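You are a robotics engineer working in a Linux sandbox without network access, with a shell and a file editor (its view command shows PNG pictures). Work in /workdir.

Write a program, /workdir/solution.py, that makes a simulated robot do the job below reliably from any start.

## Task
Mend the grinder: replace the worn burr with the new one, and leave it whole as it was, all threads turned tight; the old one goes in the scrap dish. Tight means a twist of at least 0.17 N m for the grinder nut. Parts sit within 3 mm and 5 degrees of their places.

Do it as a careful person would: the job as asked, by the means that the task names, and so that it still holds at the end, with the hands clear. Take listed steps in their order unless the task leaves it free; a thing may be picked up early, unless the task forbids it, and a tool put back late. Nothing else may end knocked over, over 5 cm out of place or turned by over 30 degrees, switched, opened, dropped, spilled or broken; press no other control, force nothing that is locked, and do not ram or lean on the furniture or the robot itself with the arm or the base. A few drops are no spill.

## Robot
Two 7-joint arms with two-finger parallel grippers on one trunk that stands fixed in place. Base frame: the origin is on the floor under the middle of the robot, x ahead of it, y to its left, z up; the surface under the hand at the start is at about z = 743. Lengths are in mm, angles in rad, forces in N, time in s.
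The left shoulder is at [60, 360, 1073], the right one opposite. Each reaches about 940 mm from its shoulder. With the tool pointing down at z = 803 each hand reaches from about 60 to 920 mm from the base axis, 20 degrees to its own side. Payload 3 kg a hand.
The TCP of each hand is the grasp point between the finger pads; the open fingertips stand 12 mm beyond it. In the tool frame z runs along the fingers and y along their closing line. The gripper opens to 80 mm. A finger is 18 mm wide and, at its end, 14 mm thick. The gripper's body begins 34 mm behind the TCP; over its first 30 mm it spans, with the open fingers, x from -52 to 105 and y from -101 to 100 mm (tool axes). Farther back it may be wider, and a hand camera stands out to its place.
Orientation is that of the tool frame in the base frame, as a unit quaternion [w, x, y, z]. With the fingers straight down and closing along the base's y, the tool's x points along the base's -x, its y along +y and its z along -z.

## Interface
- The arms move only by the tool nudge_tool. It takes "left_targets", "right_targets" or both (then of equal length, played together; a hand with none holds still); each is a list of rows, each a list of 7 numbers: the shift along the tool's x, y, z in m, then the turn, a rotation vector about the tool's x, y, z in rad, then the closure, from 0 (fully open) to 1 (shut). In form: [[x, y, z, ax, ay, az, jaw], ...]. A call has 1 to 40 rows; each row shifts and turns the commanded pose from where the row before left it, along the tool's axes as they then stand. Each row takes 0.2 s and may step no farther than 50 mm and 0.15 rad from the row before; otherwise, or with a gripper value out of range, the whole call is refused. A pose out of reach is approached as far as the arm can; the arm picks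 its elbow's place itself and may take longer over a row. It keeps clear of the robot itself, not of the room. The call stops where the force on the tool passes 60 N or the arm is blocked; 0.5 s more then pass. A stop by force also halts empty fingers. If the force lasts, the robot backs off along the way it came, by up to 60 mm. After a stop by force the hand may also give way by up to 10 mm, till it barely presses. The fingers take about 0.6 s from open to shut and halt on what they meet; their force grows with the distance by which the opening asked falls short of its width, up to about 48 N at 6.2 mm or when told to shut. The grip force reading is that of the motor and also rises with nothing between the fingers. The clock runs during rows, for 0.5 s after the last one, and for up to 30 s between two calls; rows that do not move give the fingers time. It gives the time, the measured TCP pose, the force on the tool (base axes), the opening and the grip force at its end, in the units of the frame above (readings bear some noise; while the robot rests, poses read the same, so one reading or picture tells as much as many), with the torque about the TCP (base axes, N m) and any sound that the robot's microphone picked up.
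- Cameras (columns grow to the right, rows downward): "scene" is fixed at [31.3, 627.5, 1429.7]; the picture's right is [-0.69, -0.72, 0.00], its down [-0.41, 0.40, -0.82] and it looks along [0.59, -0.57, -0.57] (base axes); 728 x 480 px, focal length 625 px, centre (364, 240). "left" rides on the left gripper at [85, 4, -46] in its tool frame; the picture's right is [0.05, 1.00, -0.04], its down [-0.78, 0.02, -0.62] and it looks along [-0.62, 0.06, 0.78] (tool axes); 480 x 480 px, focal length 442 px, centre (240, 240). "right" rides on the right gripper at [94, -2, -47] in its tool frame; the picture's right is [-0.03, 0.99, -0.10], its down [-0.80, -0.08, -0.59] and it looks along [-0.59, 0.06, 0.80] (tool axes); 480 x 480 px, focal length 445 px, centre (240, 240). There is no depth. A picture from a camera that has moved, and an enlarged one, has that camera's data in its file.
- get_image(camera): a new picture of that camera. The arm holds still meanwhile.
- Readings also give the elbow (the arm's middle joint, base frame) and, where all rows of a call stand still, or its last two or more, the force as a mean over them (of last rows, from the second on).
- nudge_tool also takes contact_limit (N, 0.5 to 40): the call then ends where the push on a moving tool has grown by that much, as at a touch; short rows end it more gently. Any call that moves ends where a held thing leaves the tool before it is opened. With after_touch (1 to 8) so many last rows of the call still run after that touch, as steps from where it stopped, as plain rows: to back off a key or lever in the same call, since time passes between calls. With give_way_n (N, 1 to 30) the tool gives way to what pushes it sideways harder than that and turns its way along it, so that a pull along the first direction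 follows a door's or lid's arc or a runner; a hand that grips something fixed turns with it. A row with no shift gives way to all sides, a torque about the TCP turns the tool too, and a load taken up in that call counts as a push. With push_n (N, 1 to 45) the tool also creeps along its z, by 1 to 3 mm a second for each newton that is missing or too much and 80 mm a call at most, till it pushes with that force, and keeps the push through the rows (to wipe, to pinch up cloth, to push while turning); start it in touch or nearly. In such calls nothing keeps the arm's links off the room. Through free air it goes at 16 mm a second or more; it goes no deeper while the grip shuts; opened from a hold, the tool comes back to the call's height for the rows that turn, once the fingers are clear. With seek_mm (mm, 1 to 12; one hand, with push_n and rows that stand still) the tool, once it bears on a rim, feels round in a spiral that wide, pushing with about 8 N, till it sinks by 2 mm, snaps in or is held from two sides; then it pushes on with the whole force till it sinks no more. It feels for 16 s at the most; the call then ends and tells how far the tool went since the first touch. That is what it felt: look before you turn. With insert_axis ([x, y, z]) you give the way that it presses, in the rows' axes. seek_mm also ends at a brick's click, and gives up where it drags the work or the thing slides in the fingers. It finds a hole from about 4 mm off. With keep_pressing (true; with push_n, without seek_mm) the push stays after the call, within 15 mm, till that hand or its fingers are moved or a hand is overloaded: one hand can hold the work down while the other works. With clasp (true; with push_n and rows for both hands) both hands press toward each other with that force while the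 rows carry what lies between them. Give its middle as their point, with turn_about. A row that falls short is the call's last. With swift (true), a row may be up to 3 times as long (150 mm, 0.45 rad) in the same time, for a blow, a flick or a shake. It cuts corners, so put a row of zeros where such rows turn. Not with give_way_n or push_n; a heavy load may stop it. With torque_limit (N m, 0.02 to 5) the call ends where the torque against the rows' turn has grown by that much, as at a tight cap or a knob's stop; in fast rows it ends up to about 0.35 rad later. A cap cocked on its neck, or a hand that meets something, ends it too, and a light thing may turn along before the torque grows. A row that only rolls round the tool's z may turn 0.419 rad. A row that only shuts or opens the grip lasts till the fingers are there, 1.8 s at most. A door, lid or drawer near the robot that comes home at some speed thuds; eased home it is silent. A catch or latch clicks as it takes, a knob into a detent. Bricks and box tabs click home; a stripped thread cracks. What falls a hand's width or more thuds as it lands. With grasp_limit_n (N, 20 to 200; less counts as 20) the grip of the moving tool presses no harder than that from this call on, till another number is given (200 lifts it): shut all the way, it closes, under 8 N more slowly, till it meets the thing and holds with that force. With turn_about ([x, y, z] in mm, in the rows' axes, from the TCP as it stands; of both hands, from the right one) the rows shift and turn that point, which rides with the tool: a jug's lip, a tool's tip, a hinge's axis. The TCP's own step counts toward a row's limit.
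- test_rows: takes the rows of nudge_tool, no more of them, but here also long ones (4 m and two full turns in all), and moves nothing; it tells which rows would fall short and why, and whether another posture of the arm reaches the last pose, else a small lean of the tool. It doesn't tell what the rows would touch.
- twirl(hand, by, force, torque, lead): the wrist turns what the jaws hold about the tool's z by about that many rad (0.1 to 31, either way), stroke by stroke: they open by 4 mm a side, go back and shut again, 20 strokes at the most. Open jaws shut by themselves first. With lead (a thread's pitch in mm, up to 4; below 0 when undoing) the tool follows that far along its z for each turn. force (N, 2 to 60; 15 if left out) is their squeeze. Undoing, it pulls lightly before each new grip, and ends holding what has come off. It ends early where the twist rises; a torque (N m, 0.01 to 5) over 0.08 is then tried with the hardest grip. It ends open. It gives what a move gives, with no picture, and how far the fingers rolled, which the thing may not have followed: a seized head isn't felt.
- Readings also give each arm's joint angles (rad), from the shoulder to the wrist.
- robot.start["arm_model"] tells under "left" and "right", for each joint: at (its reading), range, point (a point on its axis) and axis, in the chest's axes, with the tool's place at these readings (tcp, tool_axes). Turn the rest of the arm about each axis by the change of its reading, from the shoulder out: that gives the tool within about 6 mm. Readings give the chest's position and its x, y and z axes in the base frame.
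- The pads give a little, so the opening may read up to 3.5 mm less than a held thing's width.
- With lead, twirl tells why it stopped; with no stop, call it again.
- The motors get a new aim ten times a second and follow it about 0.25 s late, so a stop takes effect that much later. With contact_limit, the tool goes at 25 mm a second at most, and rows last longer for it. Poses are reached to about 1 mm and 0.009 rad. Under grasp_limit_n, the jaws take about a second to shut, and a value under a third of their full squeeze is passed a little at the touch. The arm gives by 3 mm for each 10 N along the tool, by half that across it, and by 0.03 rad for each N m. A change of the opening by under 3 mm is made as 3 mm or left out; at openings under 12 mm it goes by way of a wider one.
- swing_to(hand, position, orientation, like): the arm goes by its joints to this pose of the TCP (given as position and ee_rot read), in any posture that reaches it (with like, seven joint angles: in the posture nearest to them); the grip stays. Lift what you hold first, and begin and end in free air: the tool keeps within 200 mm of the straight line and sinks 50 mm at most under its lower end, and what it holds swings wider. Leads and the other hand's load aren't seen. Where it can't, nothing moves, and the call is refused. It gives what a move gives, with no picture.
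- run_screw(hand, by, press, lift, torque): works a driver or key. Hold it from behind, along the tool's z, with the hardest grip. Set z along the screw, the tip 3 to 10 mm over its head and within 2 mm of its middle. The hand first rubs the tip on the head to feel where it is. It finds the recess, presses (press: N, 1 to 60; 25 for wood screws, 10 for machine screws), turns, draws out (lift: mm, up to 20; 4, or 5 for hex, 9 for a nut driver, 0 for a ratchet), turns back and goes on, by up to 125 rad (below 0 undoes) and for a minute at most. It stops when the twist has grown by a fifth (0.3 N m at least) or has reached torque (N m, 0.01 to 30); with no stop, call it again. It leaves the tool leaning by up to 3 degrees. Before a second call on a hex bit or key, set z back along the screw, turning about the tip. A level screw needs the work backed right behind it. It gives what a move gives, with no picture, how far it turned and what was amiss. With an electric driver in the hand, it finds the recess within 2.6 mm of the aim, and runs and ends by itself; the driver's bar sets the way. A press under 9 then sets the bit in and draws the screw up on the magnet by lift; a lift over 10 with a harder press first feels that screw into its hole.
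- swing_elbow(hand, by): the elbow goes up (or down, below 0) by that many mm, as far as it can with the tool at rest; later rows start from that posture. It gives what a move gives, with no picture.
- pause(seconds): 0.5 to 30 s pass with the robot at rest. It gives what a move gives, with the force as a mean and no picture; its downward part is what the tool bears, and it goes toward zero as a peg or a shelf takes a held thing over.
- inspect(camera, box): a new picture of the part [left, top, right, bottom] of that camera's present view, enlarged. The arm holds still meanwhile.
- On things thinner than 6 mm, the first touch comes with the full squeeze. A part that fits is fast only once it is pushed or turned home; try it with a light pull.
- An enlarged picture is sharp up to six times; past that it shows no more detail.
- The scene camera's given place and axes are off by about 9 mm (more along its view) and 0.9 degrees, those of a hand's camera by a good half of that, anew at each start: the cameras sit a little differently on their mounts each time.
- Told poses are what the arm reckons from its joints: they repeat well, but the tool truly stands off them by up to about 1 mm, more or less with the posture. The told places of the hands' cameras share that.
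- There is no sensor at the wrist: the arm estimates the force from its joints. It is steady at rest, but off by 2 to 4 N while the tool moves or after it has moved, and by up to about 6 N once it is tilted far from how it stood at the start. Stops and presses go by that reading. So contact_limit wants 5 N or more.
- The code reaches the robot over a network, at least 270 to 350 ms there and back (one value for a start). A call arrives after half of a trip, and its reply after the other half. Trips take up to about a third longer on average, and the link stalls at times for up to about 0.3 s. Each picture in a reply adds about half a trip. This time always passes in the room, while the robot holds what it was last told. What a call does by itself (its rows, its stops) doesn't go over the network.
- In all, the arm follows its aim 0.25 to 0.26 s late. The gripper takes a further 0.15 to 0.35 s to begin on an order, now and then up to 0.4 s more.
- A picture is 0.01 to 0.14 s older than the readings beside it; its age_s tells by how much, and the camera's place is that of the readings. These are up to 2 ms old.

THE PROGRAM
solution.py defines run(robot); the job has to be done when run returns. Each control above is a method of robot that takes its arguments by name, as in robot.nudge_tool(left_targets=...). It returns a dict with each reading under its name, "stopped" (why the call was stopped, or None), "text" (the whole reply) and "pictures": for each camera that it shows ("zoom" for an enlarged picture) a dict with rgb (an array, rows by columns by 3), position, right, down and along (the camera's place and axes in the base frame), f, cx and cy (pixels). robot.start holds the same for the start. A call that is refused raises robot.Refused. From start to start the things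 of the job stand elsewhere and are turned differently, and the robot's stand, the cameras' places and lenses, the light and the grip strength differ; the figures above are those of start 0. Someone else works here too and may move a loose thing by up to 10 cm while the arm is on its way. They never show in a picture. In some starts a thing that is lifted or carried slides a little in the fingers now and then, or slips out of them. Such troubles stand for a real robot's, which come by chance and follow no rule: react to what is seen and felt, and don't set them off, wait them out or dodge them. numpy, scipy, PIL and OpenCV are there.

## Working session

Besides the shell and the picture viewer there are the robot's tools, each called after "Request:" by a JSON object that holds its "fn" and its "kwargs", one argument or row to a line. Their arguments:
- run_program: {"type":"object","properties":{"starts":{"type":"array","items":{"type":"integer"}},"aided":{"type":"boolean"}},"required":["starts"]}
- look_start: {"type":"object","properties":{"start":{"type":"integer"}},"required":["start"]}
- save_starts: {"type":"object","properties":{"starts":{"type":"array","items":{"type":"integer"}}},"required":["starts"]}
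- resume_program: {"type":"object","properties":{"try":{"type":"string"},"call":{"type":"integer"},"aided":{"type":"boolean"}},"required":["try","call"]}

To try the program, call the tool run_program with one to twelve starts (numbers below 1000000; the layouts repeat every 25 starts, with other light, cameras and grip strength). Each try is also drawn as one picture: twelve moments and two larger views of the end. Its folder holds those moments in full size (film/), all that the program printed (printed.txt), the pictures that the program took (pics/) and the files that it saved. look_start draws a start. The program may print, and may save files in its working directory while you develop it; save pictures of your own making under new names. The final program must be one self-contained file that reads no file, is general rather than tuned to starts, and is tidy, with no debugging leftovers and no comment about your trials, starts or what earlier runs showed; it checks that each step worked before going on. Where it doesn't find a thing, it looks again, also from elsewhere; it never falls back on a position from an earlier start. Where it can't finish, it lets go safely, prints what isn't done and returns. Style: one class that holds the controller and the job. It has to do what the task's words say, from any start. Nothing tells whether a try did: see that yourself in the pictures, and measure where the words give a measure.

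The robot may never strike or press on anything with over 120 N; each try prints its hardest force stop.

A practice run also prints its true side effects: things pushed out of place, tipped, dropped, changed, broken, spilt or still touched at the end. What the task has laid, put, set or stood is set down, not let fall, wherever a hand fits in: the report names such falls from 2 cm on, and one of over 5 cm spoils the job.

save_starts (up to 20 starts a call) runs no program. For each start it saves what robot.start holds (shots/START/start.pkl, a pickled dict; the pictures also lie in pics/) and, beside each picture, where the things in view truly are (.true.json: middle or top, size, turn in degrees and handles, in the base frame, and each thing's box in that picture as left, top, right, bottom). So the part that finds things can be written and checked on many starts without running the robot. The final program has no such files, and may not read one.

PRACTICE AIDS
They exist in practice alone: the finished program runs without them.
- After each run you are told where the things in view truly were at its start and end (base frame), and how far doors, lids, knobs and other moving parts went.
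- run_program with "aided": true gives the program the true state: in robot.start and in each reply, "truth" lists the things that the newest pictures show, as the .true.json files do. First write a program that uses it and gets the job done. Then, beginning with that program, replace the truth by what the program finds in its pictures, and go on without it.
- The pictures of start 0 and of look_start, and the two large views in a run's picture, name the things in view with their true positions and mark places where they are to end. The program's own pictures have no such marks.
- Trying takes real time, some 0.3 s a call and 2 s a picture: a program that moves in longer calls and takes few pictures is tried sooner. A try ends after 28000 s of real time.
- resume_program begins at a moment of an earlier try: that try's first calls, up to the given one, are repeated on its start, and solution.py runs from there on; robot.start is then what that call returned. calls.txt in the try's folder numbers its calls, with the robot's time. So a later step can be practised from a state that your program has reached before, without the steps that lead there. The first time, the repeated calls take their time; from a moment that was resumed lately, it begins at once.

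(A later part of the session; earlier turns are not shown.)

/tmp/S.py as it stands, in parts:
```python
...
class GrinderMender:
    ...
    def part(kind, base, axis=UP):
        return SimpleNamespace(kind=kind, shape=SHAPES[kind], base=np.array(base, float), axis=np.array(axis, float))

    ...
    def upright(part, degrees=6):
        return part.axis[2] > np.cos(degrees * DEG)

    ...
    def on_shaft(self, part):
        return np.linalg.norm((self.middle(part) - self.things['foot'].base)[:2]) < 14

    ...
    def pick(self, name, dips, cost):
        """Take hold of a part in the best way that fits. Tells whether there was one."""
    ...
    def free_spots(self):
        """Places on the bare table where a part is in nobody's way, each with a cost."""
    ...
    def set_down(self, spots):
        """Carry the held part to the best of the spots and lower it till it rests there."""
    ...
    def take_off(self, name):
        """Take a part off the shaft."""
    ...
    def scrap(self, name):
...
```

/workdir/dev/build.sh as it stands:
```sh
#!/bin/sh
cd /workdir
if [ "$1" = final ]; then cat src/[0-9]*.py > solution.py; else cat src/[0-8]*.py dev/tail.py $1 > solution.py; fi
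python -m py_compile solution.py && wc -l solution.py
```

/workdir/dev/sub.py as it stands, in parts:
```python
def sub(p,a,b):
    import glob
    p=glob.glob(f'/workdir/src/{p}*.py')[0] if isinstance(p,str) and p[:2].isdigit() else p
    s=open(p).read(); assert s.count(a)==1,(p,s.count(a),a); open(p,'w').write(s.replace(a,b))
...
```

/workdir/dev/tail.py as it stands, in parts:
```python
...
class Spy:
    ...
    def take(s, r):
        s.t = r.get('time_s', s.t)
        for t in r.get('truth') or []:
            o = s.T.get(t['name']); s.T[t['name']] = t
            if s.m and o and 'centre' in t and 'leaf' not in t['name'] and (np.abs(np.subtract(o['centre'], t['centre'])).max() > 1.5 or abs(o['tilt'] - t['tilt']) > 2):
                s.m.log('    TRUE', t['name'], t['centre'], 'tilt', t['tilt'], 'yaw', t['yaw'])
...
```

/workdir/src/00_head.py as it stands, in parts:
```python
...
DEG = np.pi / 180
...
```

```bash
cd /workdir && cat src/60_handling* src/70_nut*
```

```text
    # ---------------------------------------------------------------- handling parts

    def carried(self, hand_pose):
        """Where the held part would be with the hand at a pose."""
        axes = tool_axes(*hand_pose[3:])
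        return self.righted(self.part(self.held.kind, hand_pose[:3] + axes @ self.held.base, axes @ self.held.axis))

    def check_hold(self):
        if 'left the tool' in (self.state['stopped'] or '') or self.state['right_opening'] < 0.6 * self.held.width:
            name, self.held = self.held.name, None
            self.lost[name] = self.measured('right')[0]
            self.dropped.add(name)
            raise LookupError(f'the {name} slipped out of the fingers')

    def width(self, kind):
        return 2 * SHAPES[kind].radius * self.scale

    def gape(self, kind):
        """The opening at which the fingers pass on both sides of a part."""
        return min(self.width(kind) + 12, FULL_OPENING)

    @staticmethod
    def rest_cost(kind, lean):
        """How bad it is to let a part go at a lean: upright is best, and on its side is half way there."""
        lean = np.arccos(np.cos(lean)) / DEG
        rests = {0: 0, 90: 9, 180: 0 if kind == 'burr' else 18}
        nearest = min(rests, key=lambda rest: abs(rest - lean))
        return rests[nearest] + (abs(lean - nearest) / 13) ** 2

    def grasps(self, name, dips):
        """Poses in which the fingers fit round a part, each with a cost."""
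        part = self.things[name]
        near, far = (self.heights(margin, [name]) for margin in (4, 14))
        on_end = abs(part.axis[2]) > np.cos(15 * DEG)
        slack = {'burr': 12, 'nut': 4}.get(part.kind, 8) if on_end else 8
        for level, extra in [(GRASP[part.kind], 0)] + [(80, 1)] * (part.kind == 'barrel'):
            point = part.base + part.axis * self.scale * (level if part.axis[2] > -0.5 else part.shape.height - level)
            for dip in dips:
                headings = self.headings(point, dip)
                if not on_end:
                    along = np.arctan2(part.axis[1], part.axis[0]) + np.pi * np.arange(-1, 4)
                    headings = along[(along > headings[0]) & (along < headings[-1])]
                for heading in headings:
                    grasp = pose(point, heading, dip)
                    way_in = [hand_points(backed(grasp, back), self.gape(part.kind)) for back in (0, 7, 15, 40, 75)]
                    lift = max(0, 2.5 - self.clearance(np.concatenate(way_in), near))
                    palm = way_in[0][2 * len(FINGER):] + UP * lift
                    if lift <= slack and self.distance_to(part, palm).min() > 1.5:
                        grasp[2] += lift
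                        crowded = self.clearance(palm, far) < 3
                        yield self.strain(grasp) + 0.25 * lift + crowded + extra, grasp

    def best(self, options):
        """The cheapest poses among pairs of a cost and a pose. After misses, others get their turn."""
        whim = max(0, self.misses - 1)
        return [option[1] for option in sorted(options, key=lambda option: option[0] + whim * self.dice.random())[:20]]

    def pick(self, name, dips, cost):
        """Take hold of a part in the best way that fits. Tells whether there was one."""
        self.opening['right'] = self.gape(self.things[name].kind)
        for grasp in self.best((own + cost(grasp), grasp) for own, grasp in self.grasps(name, dips)):
            if self.travel(backed(grasp), then=[grasp]):
                self.close_on(name, grasp)
                self.hold(name)
                return True
        return False

    def drift(self, name):
        """Look at a part that the hand is on its way to. Gives how far it is from where it was thought to be."""
        part = self.things[name]
        before = self.middle(part)
        if self.on_shaft(part):
            self.check_stack()
        elif not self.spot(self.look(), [part], 16):
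            raise LookupError(f'the {name} is not where it was')
        if np.linalg.norm(self.middle(part) - before) > 6:
            raise LookupError(f'the {name} has shifted')
        return self.middle(part) - before

    def close_on(self, name, grasp):
        """From just before a grasp: go in with an eye on the part, and shut the fingers."""
        part = self.things[name]
        grasp = shifted(grasp, self.drift(name))
        self.go(backed(grasp, 22 + part.shape.radius), speed=60)
        if not self.on_shaft(part):
            grasp = shifted(grasp, self.drift(name))
        if self.creep(grasp) > 2 and self.creep(grasp) > 3:
            raise LookupError(f'the hand met something on its way to the {name}')
        if not 0.7 * self.width(part.kind) < self.grip(0) < self.width(part.kind) + 4:
            raise LookupError(f'the fingers missed the {name}')

    def hold(self, name):
        """From now on the part rides with the hand, centred between the fingers."""
        part, (at, axes) = self.things.pop(name), self.measured('right')
        base, axis = (part.base - at) @ axes, part.axis @ axes
        self.held = SimpleNamespace(name=name, kind=part.kind, width=self.state['right_opening'],
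                                    base=base * (1, 0, 1), axis=unit(axis * (1, 0, 1)))

    def let_go(self, part):
        """Open the fingers, note where the part should have come to rest, and draw back."""
        name, self.held = self.held.name, None
        self.things[name] = part
        self.dropped.discard(name)
        self.grip(self.gape(part.kind))
        self.go(backed(self.here()), speed=70)

    def over_shaft(self, height, heading, dip):
        """The pose that has the middle of the held part's underside on the shaft's axis, at a height."""
        return pose(self.things['foot'].base + UP * height - tool_axes(heading, dip) @ self.held.base, heading, dip)

    def shaft_top(self):
        return SHAPES['foot'].height * self.scale

    def lift_off(self):
        """Draw the held part straight up, till it is well clear of the shaft."""
        start = self.here()
        rise = self.table + self.shaft_top() + HEADROOM[self.held.kind] - self.skin(self.carried(start))[:, 2].min()
        self.go(shifted(start, UP * max(rise, 0)), speed=60)

    def free_spots(self):
        """Places on the bare table where a part is in nobody's way, each with a cost."""
        foot = self.things['foot'].base
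        edge, room = inset(self.top), inset(self.heights(2) <= self.ground + 4)
        offsets = MAP - foot[:2]
        lane = self.side_heading()
        behind, beside = offsets @ -compass(lane)[:2], np.abs(offsets @ compass(lane + 90 * DEG)[:2])
        tall = self.held.kind == 'barrel'
        in_lane = (behind > 0) & (behind < (400 if tall else 230)) & (beside < (170 if tall else 150))
        reach = self.from_shoulder('right', MAP)[1]
        cost = (np.linalg.norm(MAP - self.here()[:2], axis=2) / 150 + np.maximum(0, 140 - edge) / 30
                + np.maximum(0, 115 - room) / 30 + np.maximum(0, np.abs(reach - 560) - 120) / 25 + 8 * in_lane
                + 4 * (behind < 40) + 4 * (np.linalg.norm(offsets, axis=2) < 180))
        cost[(edge < 55) | (room < 55)] = np.inf
        cost, places = cost[::15, ::15].ravel(), MAP[::15, ::15].reshape(-1, 2)
        return [(cost[i], np.array([*places[i], self.table])) for i in np.argsort(cost)[:10] if np.isfinite(cost[i])]

    def releases(self, spots):
        """Poses from which the held part can be set down on one of the spots, each with a cost."""
        near, far = self.heights(4), self.heights(14)
        start, dips = self.here(), {}
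        for dip in [start[4], *ALL_DIPS]:
            part, points = self.carried(pose(UP, 0, dip)), hand_points(pose(UP, 0, dip), FULL_OPENING)
            if self.skin(part)[:, 2].min() < points[:, 2].min() + 8:
                dips[dip] = self.rest_cost(part.kind, np.arccos(part.axis[2].clip(-1, 1)))
        for dip in sorted(dips, key=dips.get)[:8]:
            for spot_cost, spot in spots:
                for heading in self.headings(spot, dip, 20):
                    release = pose(spot, heading, dip)
                    part = self.carried(release)
                    release[:3] += self.resting(part.kind, spot, part.axis).base - part.base
                    points = hand_points(release, self.gape(part.kind))
                    way_out = np.r_[points, points + backed(release)[:3] - release[:3]]
                    drop = max(0, 2 - self.clearance(way_out, near))
                    if drop < 10:
                        release[2] += drop
                        awkward = part.axis @ compass(self.from_shoulder('right', spot)[0] + 45 * DEG) > 0.6
                        yield (spot_cost + dips[dip] + self.strain(release) + 0.4 * drop
                               + 2 * (self.clearance(way_out + UP * drop, far) < 1) + 4 * awkward
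                               + abs(heading - start[3]) / 4), release

    def set_down(self, spots):
        """Carry the held part to the best of the spots and lower it till it rests there."""
        for release in self.best(self.releases(spots)):
            if self.travel(shifted(release, UP * HEADROOM[self.held.kind]), then=[release, backed(release)]):
                if self.creep(shifted(release, -UP * 2), limit=7) > 6:
                    self.creep(shifted(release, -UP * 2), limit=7)
                part = self.carried(self.here())
                axis = UP if self.upright(part, 35 if part.kind == 'burr' else 12) else part.axis
                return self.let_go(self.resting(part.kind, self.middle(part), axis))
        raise LookupError(f'there is no room to set the {self.held.name} down')

    def hover(self, heading):
        """Bring the held part over the shaft, upright. Gives the dip at which the hand can go down from there."""
        kind, dip = self.held.kind, self.here()[4]
        low_dip = min(dip, SHAFT_DIPS[kind][-1])
        seat = self.over_shaft(SEAT[kind] * self.scale, heading, low_dip)
        if not self.travel(self.over_shaft(self.shaft_top() + HEADROOM[kind], heading, dip), then=[seat]):
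            raise LookupError('the shaft is out of reach')
        if abs(self.state['right_opening'] - self.held.width) > 3:
            raise LookupError(f'the {self.held.name} slid in the fingers')
        if dip > 80 * DEG:
            self.check_stack()
        return low_dip

    def refusal(self, trouble):
        """The held part does not go into its place. If that happens twice, it is taken to be upside down."""
        self.refusals += 1
        if self.refusals % 2 == 0 and self.held.kind != 'burr':
            self.held.base = self.held.base + self.held.axis * SHAPES[self.held.kind].height * self.scale
            self.held.axis = -self.held.axis
        return LookupError(f'the {self.held.name} {trouble}')

    def slide_on(self):
        """Lower the held part down the shaft into its place, feeling round where it catches."""
        kind, foot = self.held.kind, self.things['foot']
        heading = self.from_shoulder('right', foot.base)[0] + np.pi if kind == 'head' else self.side_heading()
        dip, seat = self.hover(heading), SEAT[kind] * self.scale
        threaded = self.over_shaft(self.shaft_top() - 25, heading, self.here()[4])
        if not self.feel_down(threaded, 1.8 if kind == 'head' else 5):
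            raise self.refusal('does not go onto the shaft')
        if kind != 'head':
            self.creep(self.over_shaft(seat + 40, heading, dip), limit=12)
        part = self.carried(self.here())
        sag = part.base[2] - self.skin(part)[:, 2].min()
        home = self.over_shaft(seat + sag - 2.5, heading, dip)
        if not self.feel_down(home, 1.8, 16 if kind == 'burr' else 6):
            raise self.refusal('sticks on the shaft')
        self.let_go(self.part(kind, foot.base + UP * seat))

    def feel_down(self, goal, spread, slack=6):
        """Lower the hand; where its load catches, lift it a little and try beside. Tells whether it got down."""
        if self.creep(goal, limit=8) < slack:
            return True
        ways = goal[3] + np.array([0, 180, 90, 270]) * DEG
        for offset in [0 * UP, *spread * compass(ways), *1.5 * spread * compass(ways + 45 * DEG), 0 * UP]:
            above, aim = shifted(self.here(), UP * 3), shifted(goal, offset)
            self.go(above, np.r_[aim[:2], above[2], aim[3:]], speed=25)
            if self.creep(aim, limit=8) < slack:
                return True
        return False

    def side_heading(self):
        """The heading in which the right hand best gets at the bottom of the shaft."""
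        foot = self.things['foot'].base
        heights = self.heights(8, [name for name, part in self.things.items() if self.on_shaft(part)])

        def cost(heading):
            low = pose(foot + UP * 36, heading, SHAFT_DIPS['burr'][0])
            points = np.concatenate([hand_points(backed(low, back), FULL_OPENING) for back in (0, 40, BACK_OFF)])
            return self.strain(low) + max(0, 4 - self.clearance(points, heights))

        return min(self.headings(foot, SHAFT_DIPS['burr'][0], 5), key=cost)

    # ---------------------------------------------------------------- the nut

    def steady(self):
        """Take the barrel's waist with the left hand and press the grinder onto the table."""
        barrel = self.things['barrel']
        waist = barrel.base + UP * GRASP['barrel'] * self.scale
        self.travel(self.view_pose(waist, 300, 60, 40))
        self.check_stack()
        heights = self.heights(8, [name for name, part in self.things.items() if self.on_shaft(part)], 'left')

        def cost(hold):
            points = np.concatenate([hand_points(backed(hold, back), FULL_OPENING) for back in (0, 30, 60, 90)])
            return self.strain(hold, 'left') + max(0, 13 - self.clearance(points, heights)) + 10 * hold[4]

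        bearing = self.from_shoulder('left', waist)[0]
        holds = [pose(waist, bearing - turn * DEG, dip * DEG) for turn in range(30, 111, 8) for dip in (3, 8)]
        self.opening['left'] = FULL_OPENING
        for hold in sorted(holds, key=cost)[:6]:
            if self.travel(backed(hold, 90), 'left', then=[hold]):
                break
        else:
            raise RuntimeError('the left hand cannot reach the grinder')
        self.steadying = backed(hold, 90)
        self.check_stack(6)
        hold[:2] = barrel.base[:2]
        self.steadying = hold
        self.go(backed(hold, 50), hand='left', speed=60)
        if self.creep(hold, hand='left') > 3 and self.creep(hold, hand='left') > 3:
            raise LookupError('the left hand met something on its way to the barrel')
        if self.grip(0, 'left') < 0.6 * self.width('barrel'):
            raise LookupError('the left hand missed the barrel')
        down = (-UP @ self.aim['left'][1]).round(3).tolist()
        self.nudge('left', [[0.] * 6 + [1.]] * 10, push_n=24, insert_axis=down, keep_pressing=True)

    def stop_steadying(self):
        """The fingers open while they still press down, so that they cannot drag the grinder along."""
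        if self.steadying is not None:
            self.grip(self.state['left_opening'] + 8, 'left')
            self.aim['left'] = self.measured('left')
            self.grip(FULL_OPENING, 'left')
            self.go(shifted(backed(self.here('left'), 90), UP * 15), hand='left', speed=70)
            self.steadying = None
            self.travel(LEFT_REST, 'left')

    @staticmethod
    def roll(angle, opening, sink=0., rows=4):
        """Rows that turn the right hand about its own axis; a positive angle tightens."""
        row = [0., 0., round(sink / rows / 1000, 4), 0., 0., round(angle / rows, 4), 1 - opening / FULL_OPENING]
        return [row] * rows

    def new_grip(self, heading):
        """Rows that open the fingers, turn them to a heading, and shut them on the nut again."""
        nut, start = self.things['nut'], self.here()
        loose = self.width('nut') + 10
        return (self.roll(0, loose, rows=1) * bool(self.opening['right'] < loose - 1)
                + self.roll(start[3] - heading, loose, start[2] - nut.base[2] - GRASP['nut']) + self.roll(0, 0, rows=1))

    def work_nut(self, rows):
        if self.nudge('right', rows):
            raise LookupError(f"turning the nut was stopped: {self.state['stopped']}")
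        if self.state['right_opening'] < 0.6 * self.width('nut'):
            raise LookupError('the fingers missed the nut')

    def lag(self):
        """How far the right hand is held below its aim."""
        return self.aim['right'][0][2] - self.measured('right')[0][2]

    def unscrew(self):
        """Undo the nut stroke by stroke, till it comes up with a light pull."""
        self.steady()
        nut = self.things['nut']
        first = self.steadying[3] + 2 * np.pi - STROKE / 2
        grasp = pose(nut.base + UP * GRASP['nut'], first)
        self.opening['right'] = self.gape('nut')
        if not self.travel(backed(grasp), then=[grasp]):
            raise LookupError('the right hand cannot reach the nut')
        self.close_on('nut', grasp)
        self.tight, rows = False, []
        highest = self.table + self.shaft_top() - NUT_CHAMFER
        for _ in range(60):
            self.work_nut(rows + self.roll(-STROKE, 0, -LEAD) + self.roll(0, 0, -3, 1))
            if self.lag() < 1.5:
                self.work_nut(self.roll(0, 0, -4, 2))
                if self.lag() < 2:
                    nut.base = np.r_[self.measured('right')[0][:2], highest + 7]
                    return self.hold('nut')
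            nut.base[2] = min(nut.base[2] + LEAD, highest)
            rows = self.new_grip(first)
        raise LookupError('the nut does not come off')

    def screw_on(self):
        """Turn the held nut onto the shaft under a light push. It is let go once a pull shows that it has caught."""
        first = self.steadying[3] + 2 * np.pi + STROKE / 2
        tip = self.over_shaft(self.shaft_top(), first, self.hover(first))
        for offset in [0 * UP, *1.6 * compass(np.array([0, 180, 60, 240, 120, 300]) * DEG)]:
            self.creep(shifted(tip, offset + UP * 12))
            self.creep(shifted(tip, offset - UP * 4), limit=8)
            self.work_nut(self.roll(0, 0, 2.5, 1) + self.roll(STROKE, 0, 1))
            self.work_nut(self.roll(0, 0, self.lag() - 3.5, 2))
            if self.lag() > 1.7:
                base = np.r_[self.things['foot'].base[:2], self.table + self.shaft_top() - NUT_CHAMFER]
                self.things['nut'], self.held = self.part('nut', base), None
                return self.tighten(first)
            self.creep(shifted(self.here(), UP * 6))
        raise self.refusal('does not catch the thread')

    def turn_down(self, first, twist):
        """Give the nut one stroke. Tells whether that was cut short because it took so much twist."""
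        nut, head = self.things['nut'], self.things['head']
        self.work_nut(self.new_grip(first))
        self.nudge('right', self.roll(STROKE, 0, LEAD, 5), torque_limit=twist)
        nut.base[2] = max(head.base[2] + head.shape.height * self.scale, nut.base[2] - LEAD)
        return 'torque' in (self.state['stopped'] or '')

    def tighten(self, first):
        """Run the nut down till it resists stroke after stroke."""
        resisted = []
        while sum(resisted[-5:]) < 4:
            if len(resisted) > 60:
                raise RuntimeError('the nut does not get tight')
            resisted.append(self.turn_down(first, TIGHT))
        self.turn_down(first, LAST_TWIST)
        self.tight = True
        self.grip(self.gape('nut'))
        self.go(backed(self.here()), speed=70)
```

```bash
cd /workdir && cat src/80_job* src/99_run* dev/tail.py; ls runs | tail -5; ls runs/$(ls runs | tail -1)
```

```text
    # ---------------------------------------------------------------- the job

    def take_off(self, name):
        """Take a part off the shaft."""
        part = self.things[name]
        if name == 'nut':
            self.unscrew()
        elif not self.pick(name, SHAFT_DIPS[part.kind], lambda grasp: 4 * grasp[4]):
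            raise LookupError(f'the hand does not get at the {name}')
        self.lift_off()

    def take_up(self, name):
        """Take a loose part so that it can be set down as nearly upright as may be. Tells whether the hand fitted."""
        part = self.things[name]
        dips = ALL_DIPS[ALL_DIPS > (0 if name == 'barrel' else 30 * DEG)]

        def cost(grasp):
            lean = np.arctan2(part.axis @ compass(grasp[3]), part.axis[2])
            return min(self.rest_cost(part.kind, lean + dip - grasp[4]) for dip in dips)

        return self.pick(name, ALL_DIPS, cost)

    def make_room(self, name):
        """Move a loose neighbour away from a part."""
        middle = self.middle(self.things[name])
        gaps = {other: np.linalg.norm(self.middle(part) - middle)
                for other, part in self.things.items() if other != name and not self.on_shaft(part)}
        for other in sorted(gaps, key=gaps.get):
            if gaps[other] < 130 and self.find(other) and self.take_up(other):
                return self.put_aside()

    def take(self, name):
        if self.on_shaft(self.things[name]):
            self.take_off(name)
        elif not self.take_up(name):
            self.make_room(name)
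            raise LookupError(f'the hand did not get at the {name}')

    def put_aside(self):
        self.set_down(self.free_spots())
        self.stop_steadying()

    def lay_aside(self, name):
        part = self.find(name)
        if not self.on_shaft(part) and self.upright(part) and name not in self.dropped:
            return True
        self.take(name)
        self.put_aside()
        return False

    def scrap(self, name):
        self.find_dish('scrap dish')
        part = self.find(name)
        dish = self.dishes['scrap dish']
        if self.depth_in(dish, self.middle(part)) > 20 and name not in self.dropped:
            return True
        self.take(name)
        self.set_down([(0, dish.middle)])
        return False

    def put_on(self, name):
        if name in self.things and not self.on_shaft(self.things[name]):
            self.find_stack()
        part = self.find(name)
        if self.seated(part) and (name != 'nut' or self.tight):
            return True
        ready = self.upright(part) and not self.on_shaft(part)
        if ready and name == 'nut':
            self.steady()
        dips = BURR_DIPS if part.kind == 'burr' else SHAFT_DIPS[part.kind]
        if not ready or not self.pick(name, dips, lambda grasp: 4 * grasp[4]):
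            self.stop_steadying()
            self.take(name)
            self.put_aside()
        elif name == 'nut':
            self.screw_on()
            self.stop_steadying()
        else:
            self.slide_on()
        return False

    def recover(self):
        """After a miss: put down what is held, and draw both hands back."""
        if self.held:
            if self.on_shaft(self.carried(self.here())):
                self.lift_off()
            self.set_down(self.free_spots())
        else:
            self.grip(max(self.state['right_opening'] + 12, 40))
            if self.here()[2] < self.table + 200:
                back = backed(self.here(), 45)
                with suppress(LookupError):
                    self.creep(back, shifted(back, UP * max(0, self.table + 160 - back[2])), limit=20)
        self.stop_steadying()

    def persist(self, step, name):
        """Repeat a step till looking shows that it is done."""
        self.misses, self.refusals, missed = 0, 0, False
        for _ in range(14):
            try:
                if missed:
                    self.recover()
                missed = False
                if step(name):
                    return
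            except (LookupError, self.robot.Refused) as miss:
                print(f'Trying again: {miss}.')
                self.misses, missed = self.misses + 1, True
        raise RuntimeError('it did not work in several tries')

    def prepare(self, name):
        """Find everything, the spare part too, before anything is taken apart."""
        self.go(LEFT_REST, hand='left')
        self.get_bearings()
        self.find_dish('scrap dish')
        self.lost[name] = self.find_dish('spares dish').middle
        self.hunt(name)
        return True

    def withdraw(self):
        """Let go of whatever is held, and take both hands clear of the work."""
        work = self.things['foot'].base if 'foot' in self.things else np.r_[WORKPLACE, self.table]
        for _ in range(4):
            try:
                self.recover()
                self.look_at(work, 480)
                return
            except (LookupError, self.robot.Refused) as miss:
                print(f'While drawing back: {miss}.')

    def mend(self):
        steps = [(self.prepare, 'new burr'), (self.lay_aside, 'nut'), (self.lay_aside, 'head'),
                 (self.lay_aside, 'barrel'), (self.scrap, 'worn burr'), (self.put_on, 'new burr'),
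                 (self.put_on, 'barrel'), (self.put_on, 'head'), (self.put_on, 'nut'), (self.scrap, 'worn burr')]
        try:
            while steps:
                self.persist(*steps[0])
                del steps[0]
            print('The grinder is mended.')
        except Exception as trouble:
            left = ', '.join(f"{step.__name__.replace('_', ' ')} the {name}" for step, name in steps)
            print(f'Giving up: {trouble}. Not done: {left}.')
        self.withdraw()


def run(robot):
    GrinderMender(robot).mend()

# ======================================================================= development hooks
import pickle, time, traceback, sys
from copy import deepcopy
TRUE = {'foot': 'grinder foot', 'barrel': 'grinder barrel', 'head': 'grinder head', 'nut': 'grinder nut', 'worn burr': 'worn burr', 'new burr': 'burr'}
np.set_printoptions(suppress=True, linewidth=250, precision=1, floatmode='fixed')
class Spy:
    def __init__(s, robot): s._r = robot; s.start = robot.start; s.Refused = robot.Refused; s.n = 0; s.m = None; s.T = {}; s.t = 0; s.take(robot.start)
    def take(s, r):
        s.t = r.get('time_s', s.t)
        for t in r.get('truth') or []:
            o = s.T.get(t['name']); s.T[t['name']] = t
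            if s.m and o and 'centre' in t and 'leaf' not in t['name'] and (np.abs(np.subtract(o['centre'], t['centre'])).max() > 1.5 or abs(o['tilt'] - t['tilt']) > 2):
                s.m.log('    TRUE', t['name'], t['centre'], 'tilt', t['tilt'], 'yaw', t['yaw'])
    def __getattr__(s, name):
        def call(**kw):
            r = getattr(s._r, name)(**kw); s.n += 1; s.take(r); return r
        return call
class Dev(GrinderMender):
    def __init__(s, robot):
        s.f = open('log.txt', 'w'); spy = Spy(robot); super().__init__(spy); spy.m = s; s.saves = {}
    def log(s, *a): print(f'#{s.robot.n} {s.robot.t:.0f}s', *a, file=s.f, flush=True)
    def nudge(s, h, rows, **o):
        who = [f.name for f in traceback.extract_stack()[-5:-1] if f.name != 'wrap']
        try: return super().nudge(h, rows, **o)
        finally:
            r = s.state; p = s.measured(h)[0]
            extra = [l[:150] for l in r['text'].split('\n') if not l.startswith(('left_', 'right_', 'time_s', 'chest')) and l != r['stopped'] and 'joints allow' not in l and 'stops so far' not in l]
            s.log('      .', '>'.join(who[-2:]), h[0], len(rows), p - UP * s.table, (s.here(h)[3:] / DEG).round().astype(int), 'e', p - s.aim[h][0], 'F', np.array(r[h + '_ft_force']), 'Tz', r[h + '_ft_torque'][2], 'op', r[h + '_opening'], 'J', np.array(r[h + '_joint angles']), 'STOP ' + r['stopped'][:90] if r['stopped'] else '', *extra)
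    def err(s, name):
        t = s.robot.T.get(TRUE[name]); p = s.things.get(name)
        if p is None: return f'{name}: none'
        return f"{name} {s.middle(p)} tilt {np.degrees(np.arccos(np.clip(p.axis[2],-1,1))):.0f}" + (f" err {s.middle(p) - t['centre']} truetilt {t['tilt']}" if t else '')
    def agreement(s, *a):
        r = super().agreement(*a); s.last = max(getattr(s, 'last', 0), r); return r
    def spot(s, view, parts, *a, **k):
        s.last = 0; ok = super().spot(view, parts, *a, **k)
        s.log('    spot', ok, round(s.last, 2), ' | '.join(s.err(n) for n, p in s.things.items() if any(p is q for q in (parts[0], parts[-1])))); return ok
    def turn_down(s, *a):
        r = super().turn_down(*a); T = s.robot.T
        s.log('    twist', r, 'left', s.state['left_ft_force'][2], *[T[n]['yaw'] for n in ('grinder nut', 'grinder foot') if n in T]); return r
    def in_reach(s, path, hand='right'):
        ok = super().in_reach(path, hand)
        if not ok: s.log('    not in reach', hand, path[-1][:3], path[-1][3:] / DEG)
        return ok
    def snapshot(s):
        s.saves[s.robot.n] = deepcopy({k: v for k, v in vars(s).items() if k not in ('robot', 'f', 'saves', 'state') and not callable(v)})
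def hook(name):
    fn = getattr(GrinderMender, name)
    def wrap(s, *a, **k):
        label = [x for x in a if isinstance(x, str)]
        if name in ('prepare', 'lay_aside', 'scrap', 'put_on'): s.snapshot(); s.log('==', name, *label)
        try: r = fn(s, *a, **k)
        except Exception as e: s.log('  !!', name, *label, repr(e), '' if type(e) in (LookupError, RuntimeError) else traceback.format_exc()); raise
        s.log('  ', name, *label, '->', s.err(label[0]) if name in ('find', 'confirm') else r if isinstance(r, (bool, list)) else ''); return r
    wrap.__name__ = name; setattr(Dev, name, wrap)
for _n in 'prepare lay_aside scrap put_on tighten calibrate find confirm hunt pick set_down slide_on steady unscrew screw_on recover spot_dishes find_stack make_room'.split(): hook(_n)
def run(robot):
    m = Dev(robot); t0 = time.time()
    try:
        if 'RESUME' in globals(): RESUME(m)
        else: m.mend()
    except Exception: m.log(traceback.format_exc()); print(traceback.format_exc()[-600:])
    finally:
        m.log('END scale', m.scale, 'table', m.table, 'eye', m.eye_at - m.mount[0], 'real', time.time() - t0); m.snapshot()
        pickle.dump(dict(saves=m.saves, start=robot.start), open('state.pkl', 'wb'))
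034_start63
034_start64
034_start65
034_start66
034_start67
calls.txt
film
film.png
log.txt
pics
printed.txt
solution.py
state.pkl
```

```bash
cd /workdir && cat dev/lg.py; grep -n "==" runs/034_start59/log.txt | head -30; grep -n "TRUE worn" runs/034_start59/log.txt
```

```text
import sys,re
# lg.py run [from to] [-v]: log digest
a=[x for x in sys.argv[1:] if x[0]!='-']; lo,hi=(int(a[1]),int(a[2])) if len(a)>1 else (0,1e9)
for l in open(f'/workdir/runs/{a[0]}/log.txt'):
    m=re.match(r'#(\d+)',l)
    if m and not lo<=int(m[1])<=hi: continue
    if ' . ' in l and '-v' not in sys.argv and 'STOP' not in l and 'heard' not in l: continue
    if 'spot_dishes' in l: continue
    l=re.sub(r'(?<=\d)\.0\b','',re.sub(r'\[ +','[',re.sub(r' +',' ',l.rstrip())))
    if '-j' not in sys.argv: l=re.sub(r' J \[.*?\]','',l)
    print(l.replace('stopped in ','').replace('the force on the tool changed by as much as was asked','force').replace('grinder ','').replace(' (right hand)','')[:210])
1:#0 0s == prepare new burr
28:#45 83s == lay_aside nut
92:#102 280s == lay_aside nut
97:#103 280s == lay_aside head
123:#121 325s == lay_aside head
128:#122 325s == lay_aside barrel
153:#140 373s == lay_aside barrel
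158:#141 373s == scrap worn burr
187:#163 427s == scrap worn burr
202:#178 479s == put_on new burr
232:#200 530s == put_on new burr
236:#201 530s == put_on barrel
264:#220 577s == put_on barrel
268:#221 577s == put_on head
293:#239 613s == put_on head
297:#240 613s == put_on nut
423:#332 838s == put_on nut
427:#333 838s == scrap worn burr
172:#156 406s     TRUE worn burr [660.0, -89.0, 929.0] tilt 0 yaw -34.0
174:#158 409s     TRUE worn burr [695.0, -59.0, 924.0] tilt 25 yaw 11.0
176:#159 418s     TRUE worn burr [772.0, 22.0, 810.0] tilt 80 yaw 120.0
178:#160 421s     TRUE worn burr [774.0, 25.0, 794.0] tilt 82 yaw 124.0
180:#161 423s     TRUE worn burr [775.0, 25.0, 765.0] tilt 82 yaw 124.0
182:#162 425s     TRUE worn burr [773.0, 27.0, 759.0] tilt 90 yaw 129.0
```

View /workdir/runs/034_start59/film.png

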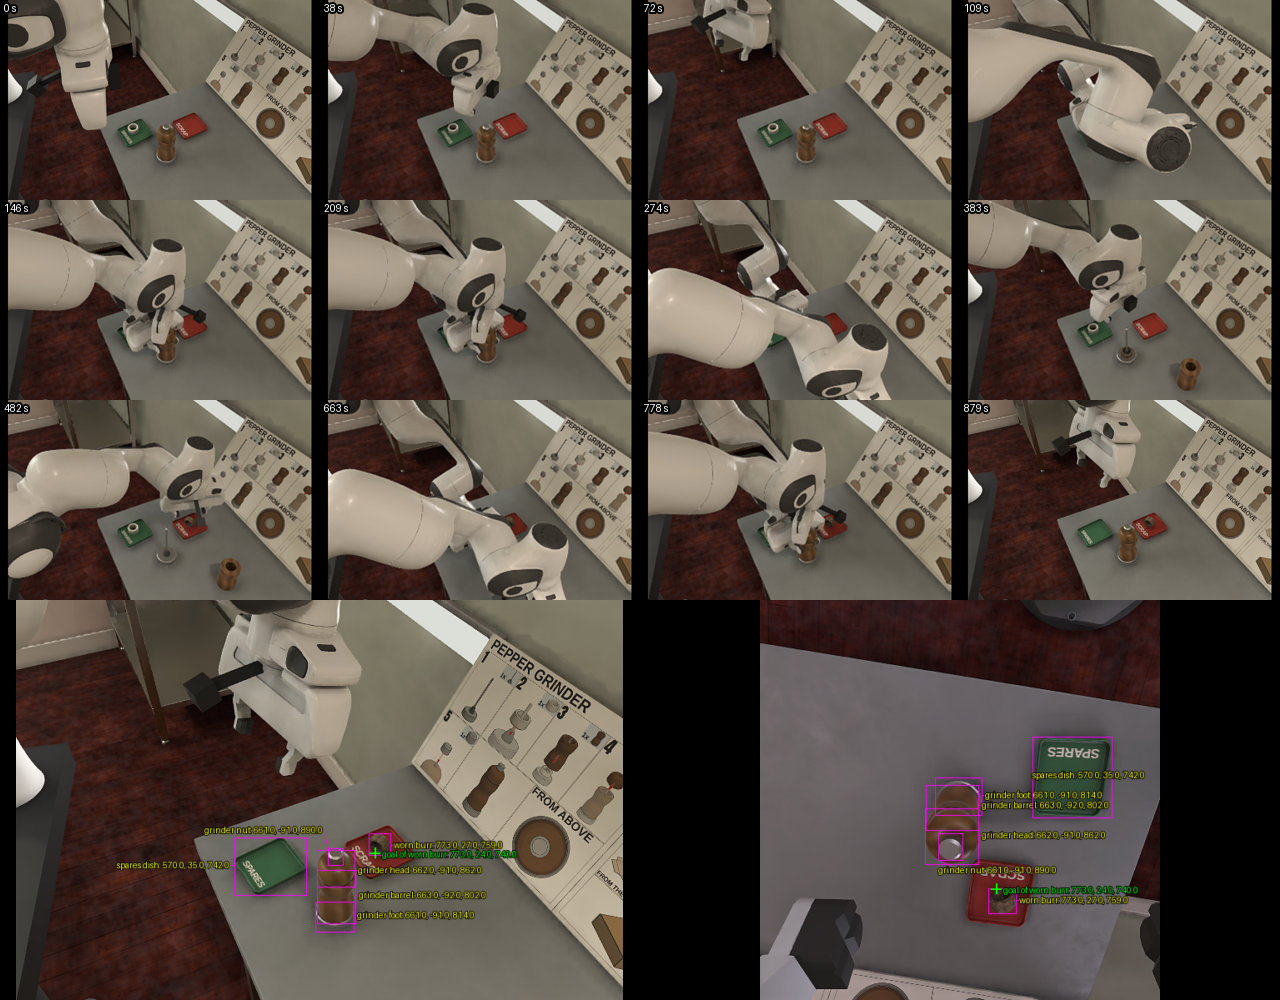

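```bash
cd /workdir && python dev/lg.py 034_start59 155 165 -v; echo; grep -n "TRUE grinder foot" runs/034_*/log.txt | sed 's/runs.034_//; s/.log.txt//; s/  */ /g' | cut -c1-110
```

```text
#155 403s . close_on>grip r 1 [659.8 -90.1 40] [84 22] e [0.2 0.1 -0.1] F [-0.9 1.1 1.4] Tz -0.01 op 36.9
#155 403s pick worn burr -> True
#156 406s TRUE worn burr [660, -89, 929] tilt 0 yaw -34
#156 406s . lift_off>go r 14 [659.5 -90.1 203.8] [84 22] e [-0.1 0.1 0.6] F [-1 4 -1.1] Tz -0.16 op 36.9
#158 409s TRUE worn burr [695, -59, 924] tilt 25 yaw 11
#158 409s . follow>go r 7 [693.3 -55.8 198.3] [127 47] e [-0.2 -0.4 -0.6] F [-1.3 1.7 -0.9] Tz -0.11 op 36.9
#159 418s TRUE worn burr [772, 22, 810] tilt 80 yaw 120
#159 418s . follow>go r 40 [764.1 16.9 77.4] [215 98] e [0.3 0.1 -0] F [-1.1 1.3 -1.3] Tz -0.12 op 36.8
#160 421s TRUE worn burr [774, 25, 794] tilt 82 yaw 124
#160 421s . follow>go r 9 [766.2 19.2 61] [218 100] e [-0.1 -0.2 -0.8] F [0.7 1 0.2] Tz -0.04 op 36.8
#161 423s TRUE worn burr [775, 25, 765] tilt 82 yaw 124
#161 423s . set_down>creep r 8 [766.6 19.5 32.6] [218 100] e [0.3 0 0.9] F [-0.4 -0.4 -0.5] Tz -0.09 op 36.8
#162 425s TRUE worn burr [773, 27, 759] tilt 90 yaw 129
#162 425s . let_go>grip r 1 [766.4 19.7 31.8] [218 100] e [0.1 0.2 0.1] F [-2.3 1.2 -2] Tz -0.08 op 49.8
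#163 427s . let_go>go r 6 [756.3 11.8 105.9] [218 100] e [0.2 0.4 0.3] F [-1.3 0.4 -1.4] Tz -0.08 op 49.8
#163 427s set_down ->
#163 427s scrap worn burr -> False
#163 427s == scrap worn burr
#164 427s not in reach right [798.9 20.5 993] [88.4 60]

start58:88:#98 268s TRUE grinder foot [434.0, -61.0, 827.0] tilt 0 yaw -120.0
start61:41:#60 126s TRUE grinder foot [515.0, -141.0, 813.0] tilt 0 yaw -116.0
start61:94:#101 277s TRUE grinder foot [513.0, -140.0, 813.0] tilt 0 yaw -118.0
start61:502:#395 932s TRUE grinder foot [512.0, -141.0, 813.0] tilt 0 yaw -119.0
start63:90:#101 283s TRUE grinder foot [352.0, -171.0, 828.0] tilt 0 yaw -85.0
start63:449:#351 877s TRUE grinder foot [350.0, -170.0, 828.0] tilt 0 yaw -84.0
start67:412:#322 806s TRUE grinder foot [553.0, -225.0, 826.0] tilt 0 yaw -73.0
```

```bash
cd /workdir && python dev/lg.py 034_start63 52 66 -v; echo ...;  python dev/lg.py 034_start63 92 106 -v
```

```text
#53 106s . follow>go l 10 [421.3 101.6 202.7] [-160 38] e [-0.2 -1.2 0.5] F [0.1 2.8 -2.1] Tz 0.18 op 80.1
#54 115s . follow>go l 40 [422.6 -55.5 112.2] [-151 12] e [0.4 0.2 0.1] F [1.2 4 -0.4] Tz 0.43 op 80.1
#55 119s . follow>go l 14 [423 -111.4 80.1] [-147 3] e [0.6 0.9 0.1] F [1.3 4.6 -0.8] Tz 0.48 op 80.1
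#56 119s spot True 0.77 foot [346.3 -161.2 827.5] tilt 0 err [-0.7 -0.2 -0.5] truetilt 0 | worn burr [346.3 -161.2 777.7] tilt 0
#57 122s . steady>go l 4 [388.8 -134.6 78.2] [-147 3] e [0.3 0.2 0.3] F [1.2 5.1 -0.2] Tz 0.49 op 80.1
#58 125s . steady>creep l 14 [347.1 -161.5 75.3] [-147 3] e [0.6 0.4 0.1] F [1.9 5.2 -0.7] Tz 0.45 op 80.1
#59 127s . steady>grip l 1 [347.1 -161.6 75.3] [-147 3] e [0.6 0.3 0.1] F [1.4 5.6 -0.8] Tz 0.54 op 52.4
#60 130s . unscrew>steady l 10 [347.6 -162.9 75] [-147 3] e [1.1 -1 -0.2] F [2.5 6.9 24.4] Tz 0.42 op 52.4
#60 130s steady ->
#62 135s . follow>go r 14 [346 -160.6 242.4] [173 90] e [-0.5 0.4 1] F [-1.6 -0.6 -0.7] Tz -0.08 op 35.6
#63 135s spot True 0.64 foot [347.5 -162.6 827.5] tilt 0 err [-0.5 0.4 -0.5] truetilt 0 | worn burr [347.5 -162.6 777.7] tilt 0
#64 137s . close_on>go r 4 [347 -162.9 200.2] [173 90] e [-0.6 -0.1 0.1] F [-0.7 -0.1 0.1] Tz -0.11 op 35.6
#65 140s . close_on>creep r 9 [347.7 -162.9 166.5] [173 90] e [0.1 -0.1 0.1] F [-1.2 0.3 0.6] Tz 0.02 op 35.6
#66 141s . close_on>grip r 1 [347.5 -163 166.9] [173 90] e [-0.1 -0.2 0.5] F [-0.8 -1.8 0.9] Tz -0.02 op 22
...
#92 257s TRUE nut [347, -164, 942] tilt 0 yaw 42
#92 257s . lift_off>go r 2 [346.9 -163.3 202.5] [253 90] e [-0.7 -0.5 -0.4] F [-1.2 0.4 -1.6] Tz -0.04 op 22
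#94 259s TRUE nut [381, -199, 931] tilt 0 yaw 30
#94 259s . follow>go r 2 [380.8 -198.2 191.8] [241 90] e [-0.1 -0.9 -0.6] F [-1.5 -0.4 1.1] Tz -0.2 op 22
#95 268s TRUE nut [480, -299, 840] tilt 0 yaw -5
#95 268s . follow>go r 40 [480.1 -299.5 100.5] [206 90] e [-0.2 -0.3 0.2] F [0.1 -0.1 -1.9] Tz -0.15 op 22
#96 273s TRUE nut [519, -340, 782] tilt 0 yaw -19
#96 273s . follow>go r 20 [519.4 -339.9 42.9] [192 90] e [-0.6 0.1 0] F [-1 0.2 1.4] Tz 0.08 op 22
#97 276s TRUE nut [520, -340, 756] tilt 0 yaw -19
#97 276s . set_down>creep r 8 [520.4 -339.7 16.4] [192 90] e [0 0 0] F [-0.8 0 0.5] Tz 0.01 op 22 STOP row 8: force; the
#98 277s . let_go>grip r 1 [520.2 -339.7 16.5] [192 90] e [-0.2 0 0.1] F [-0.7 0.2 0.9] Tz -0.01 op 35.2
#99 280s . let_go>go r 6 [520.9 -340.3 91.6] [192 90] e [0.6 -0.6 0.2] F [-0.3 1.8 -1.9] Tz -0.14 op 35.2
#99 280s set_down ->
#100 281s . stop_steadying>grip l 1 [346.4 -161.6 65.4] [-147 3] e [-0.5 2.3 -9.4] F [1.8 3.9 -0.1] Tz 0.3 op 60.3
#101 283s TRUE foot [352, -171, 828] tilt 0 yaw -85
#101 283s TRUE barrel [352, -172, 816] tilt 0 yaw -86
#101 283s TRUE head [352, -171, 877] tilt 0 yaw -89
#101 283s . stop_steadying>grip l 1 [346.5 -161.6 65.4] [-147 3] e [0.1 0 0] F [2.6 4.2 -0.1] Tz 0.33 op 80.1
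#102 285s . stop_steadying>go l 7 [422.1 -113 84.8] [-147 3] e [-0 0.3 -0.1] F [1.2 2.4 -0.6] Tz 0.06 op 80.1
#104 290s . follow>go l 17 [417.3 420.8 381.8] [-180 90] e [-2.7 0.8 -0.7] F [0.4 0 -2.4] Tz -0.04 op 80.1
#104 290s lay_aside nut -> False
#104 290s == lay_aside nut
#105 290s spot True 0.78 nut [520.2 -339.7 755.1] tilt 0 err [0.2 0.3 -0.9] truetilt 0
#105 290s find nut -> nut [520.2 -339.7 755.1] tilt 0 err [0.2 0.3 -0.9] truetilt 0
#105 290s lay_aside nut -> True
#105 290s == lay_aside head
```

```bash
cd /workdir && cp -r src data/src_v4 && cat dev/sub.py && python - <<'E'
import sys; sys.path.insert(0,'dev')
from sub import *
sub('80','''    def scrap(self, name):
        self.find_dish''','''    def scrap(self, name):
        """Where the hold that takes the part off the shaft cannot lay it flat in the dish, it goes by the table."""
        self.find_dish''')
sub('80','''        self.take(name)
        self.set_down([(0, dish.middle)])
''','''        spots = [(0, dish.middle)]
        if self.on_shaft(part):
            self.take_off(name)
            spots += [(8, spot) for _, spot in self.free_spots()[:3]]
        elif not (self.upright(part) and self.pick(name, [90 * DEG])):
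            self.take(name)
        self.set_down(spots)
''')
sub('80','SHAFT_DIPS[part.kind], lambda grasp: 4 * grasp[4])','SHAFT_DIPS[part.kind])')
sub('80','self.pick(name, dips, lambda grasp: 4 * grasp[4])','self.pick(name, dips)')
sub('60','def pick(self, name, dips, cost):','def pick(self, name, dips, cost=lambda grasp: 4 * grasp[4]):')
E
dev/build.sh
```

```text
def sub(p,a,b):
    import glob
    p=glob.glob(f'/workdir/src/{p}*.py')[0] if isinstance(p,str) and p[:2].isdigit() else p
    s=open(p).read(); assert s.count(a)==1,(p,s.count(a),a); open(p,'w').write(s.replace(a,b))
def method(name,new):
    """replace a whole method of the class (with decorator) by new text"""
    import glob,re
    for p in glob.glob('/workdir/src/*.py'):
        s=open(p).read(); m=re.search(r'^(    @staticmethod\n)?    def '+name+r'\(.*?(?=^    def |^    @|^    # ---|\Z)',s,re.S|re.M)
        if m: open(p,'w').write(s[:m.start()]+(new.strip('\n')+'\n\n' if new.strip() else '')+s[m.end():]); return
    raise KeyError(name)
1503 solution.py
```

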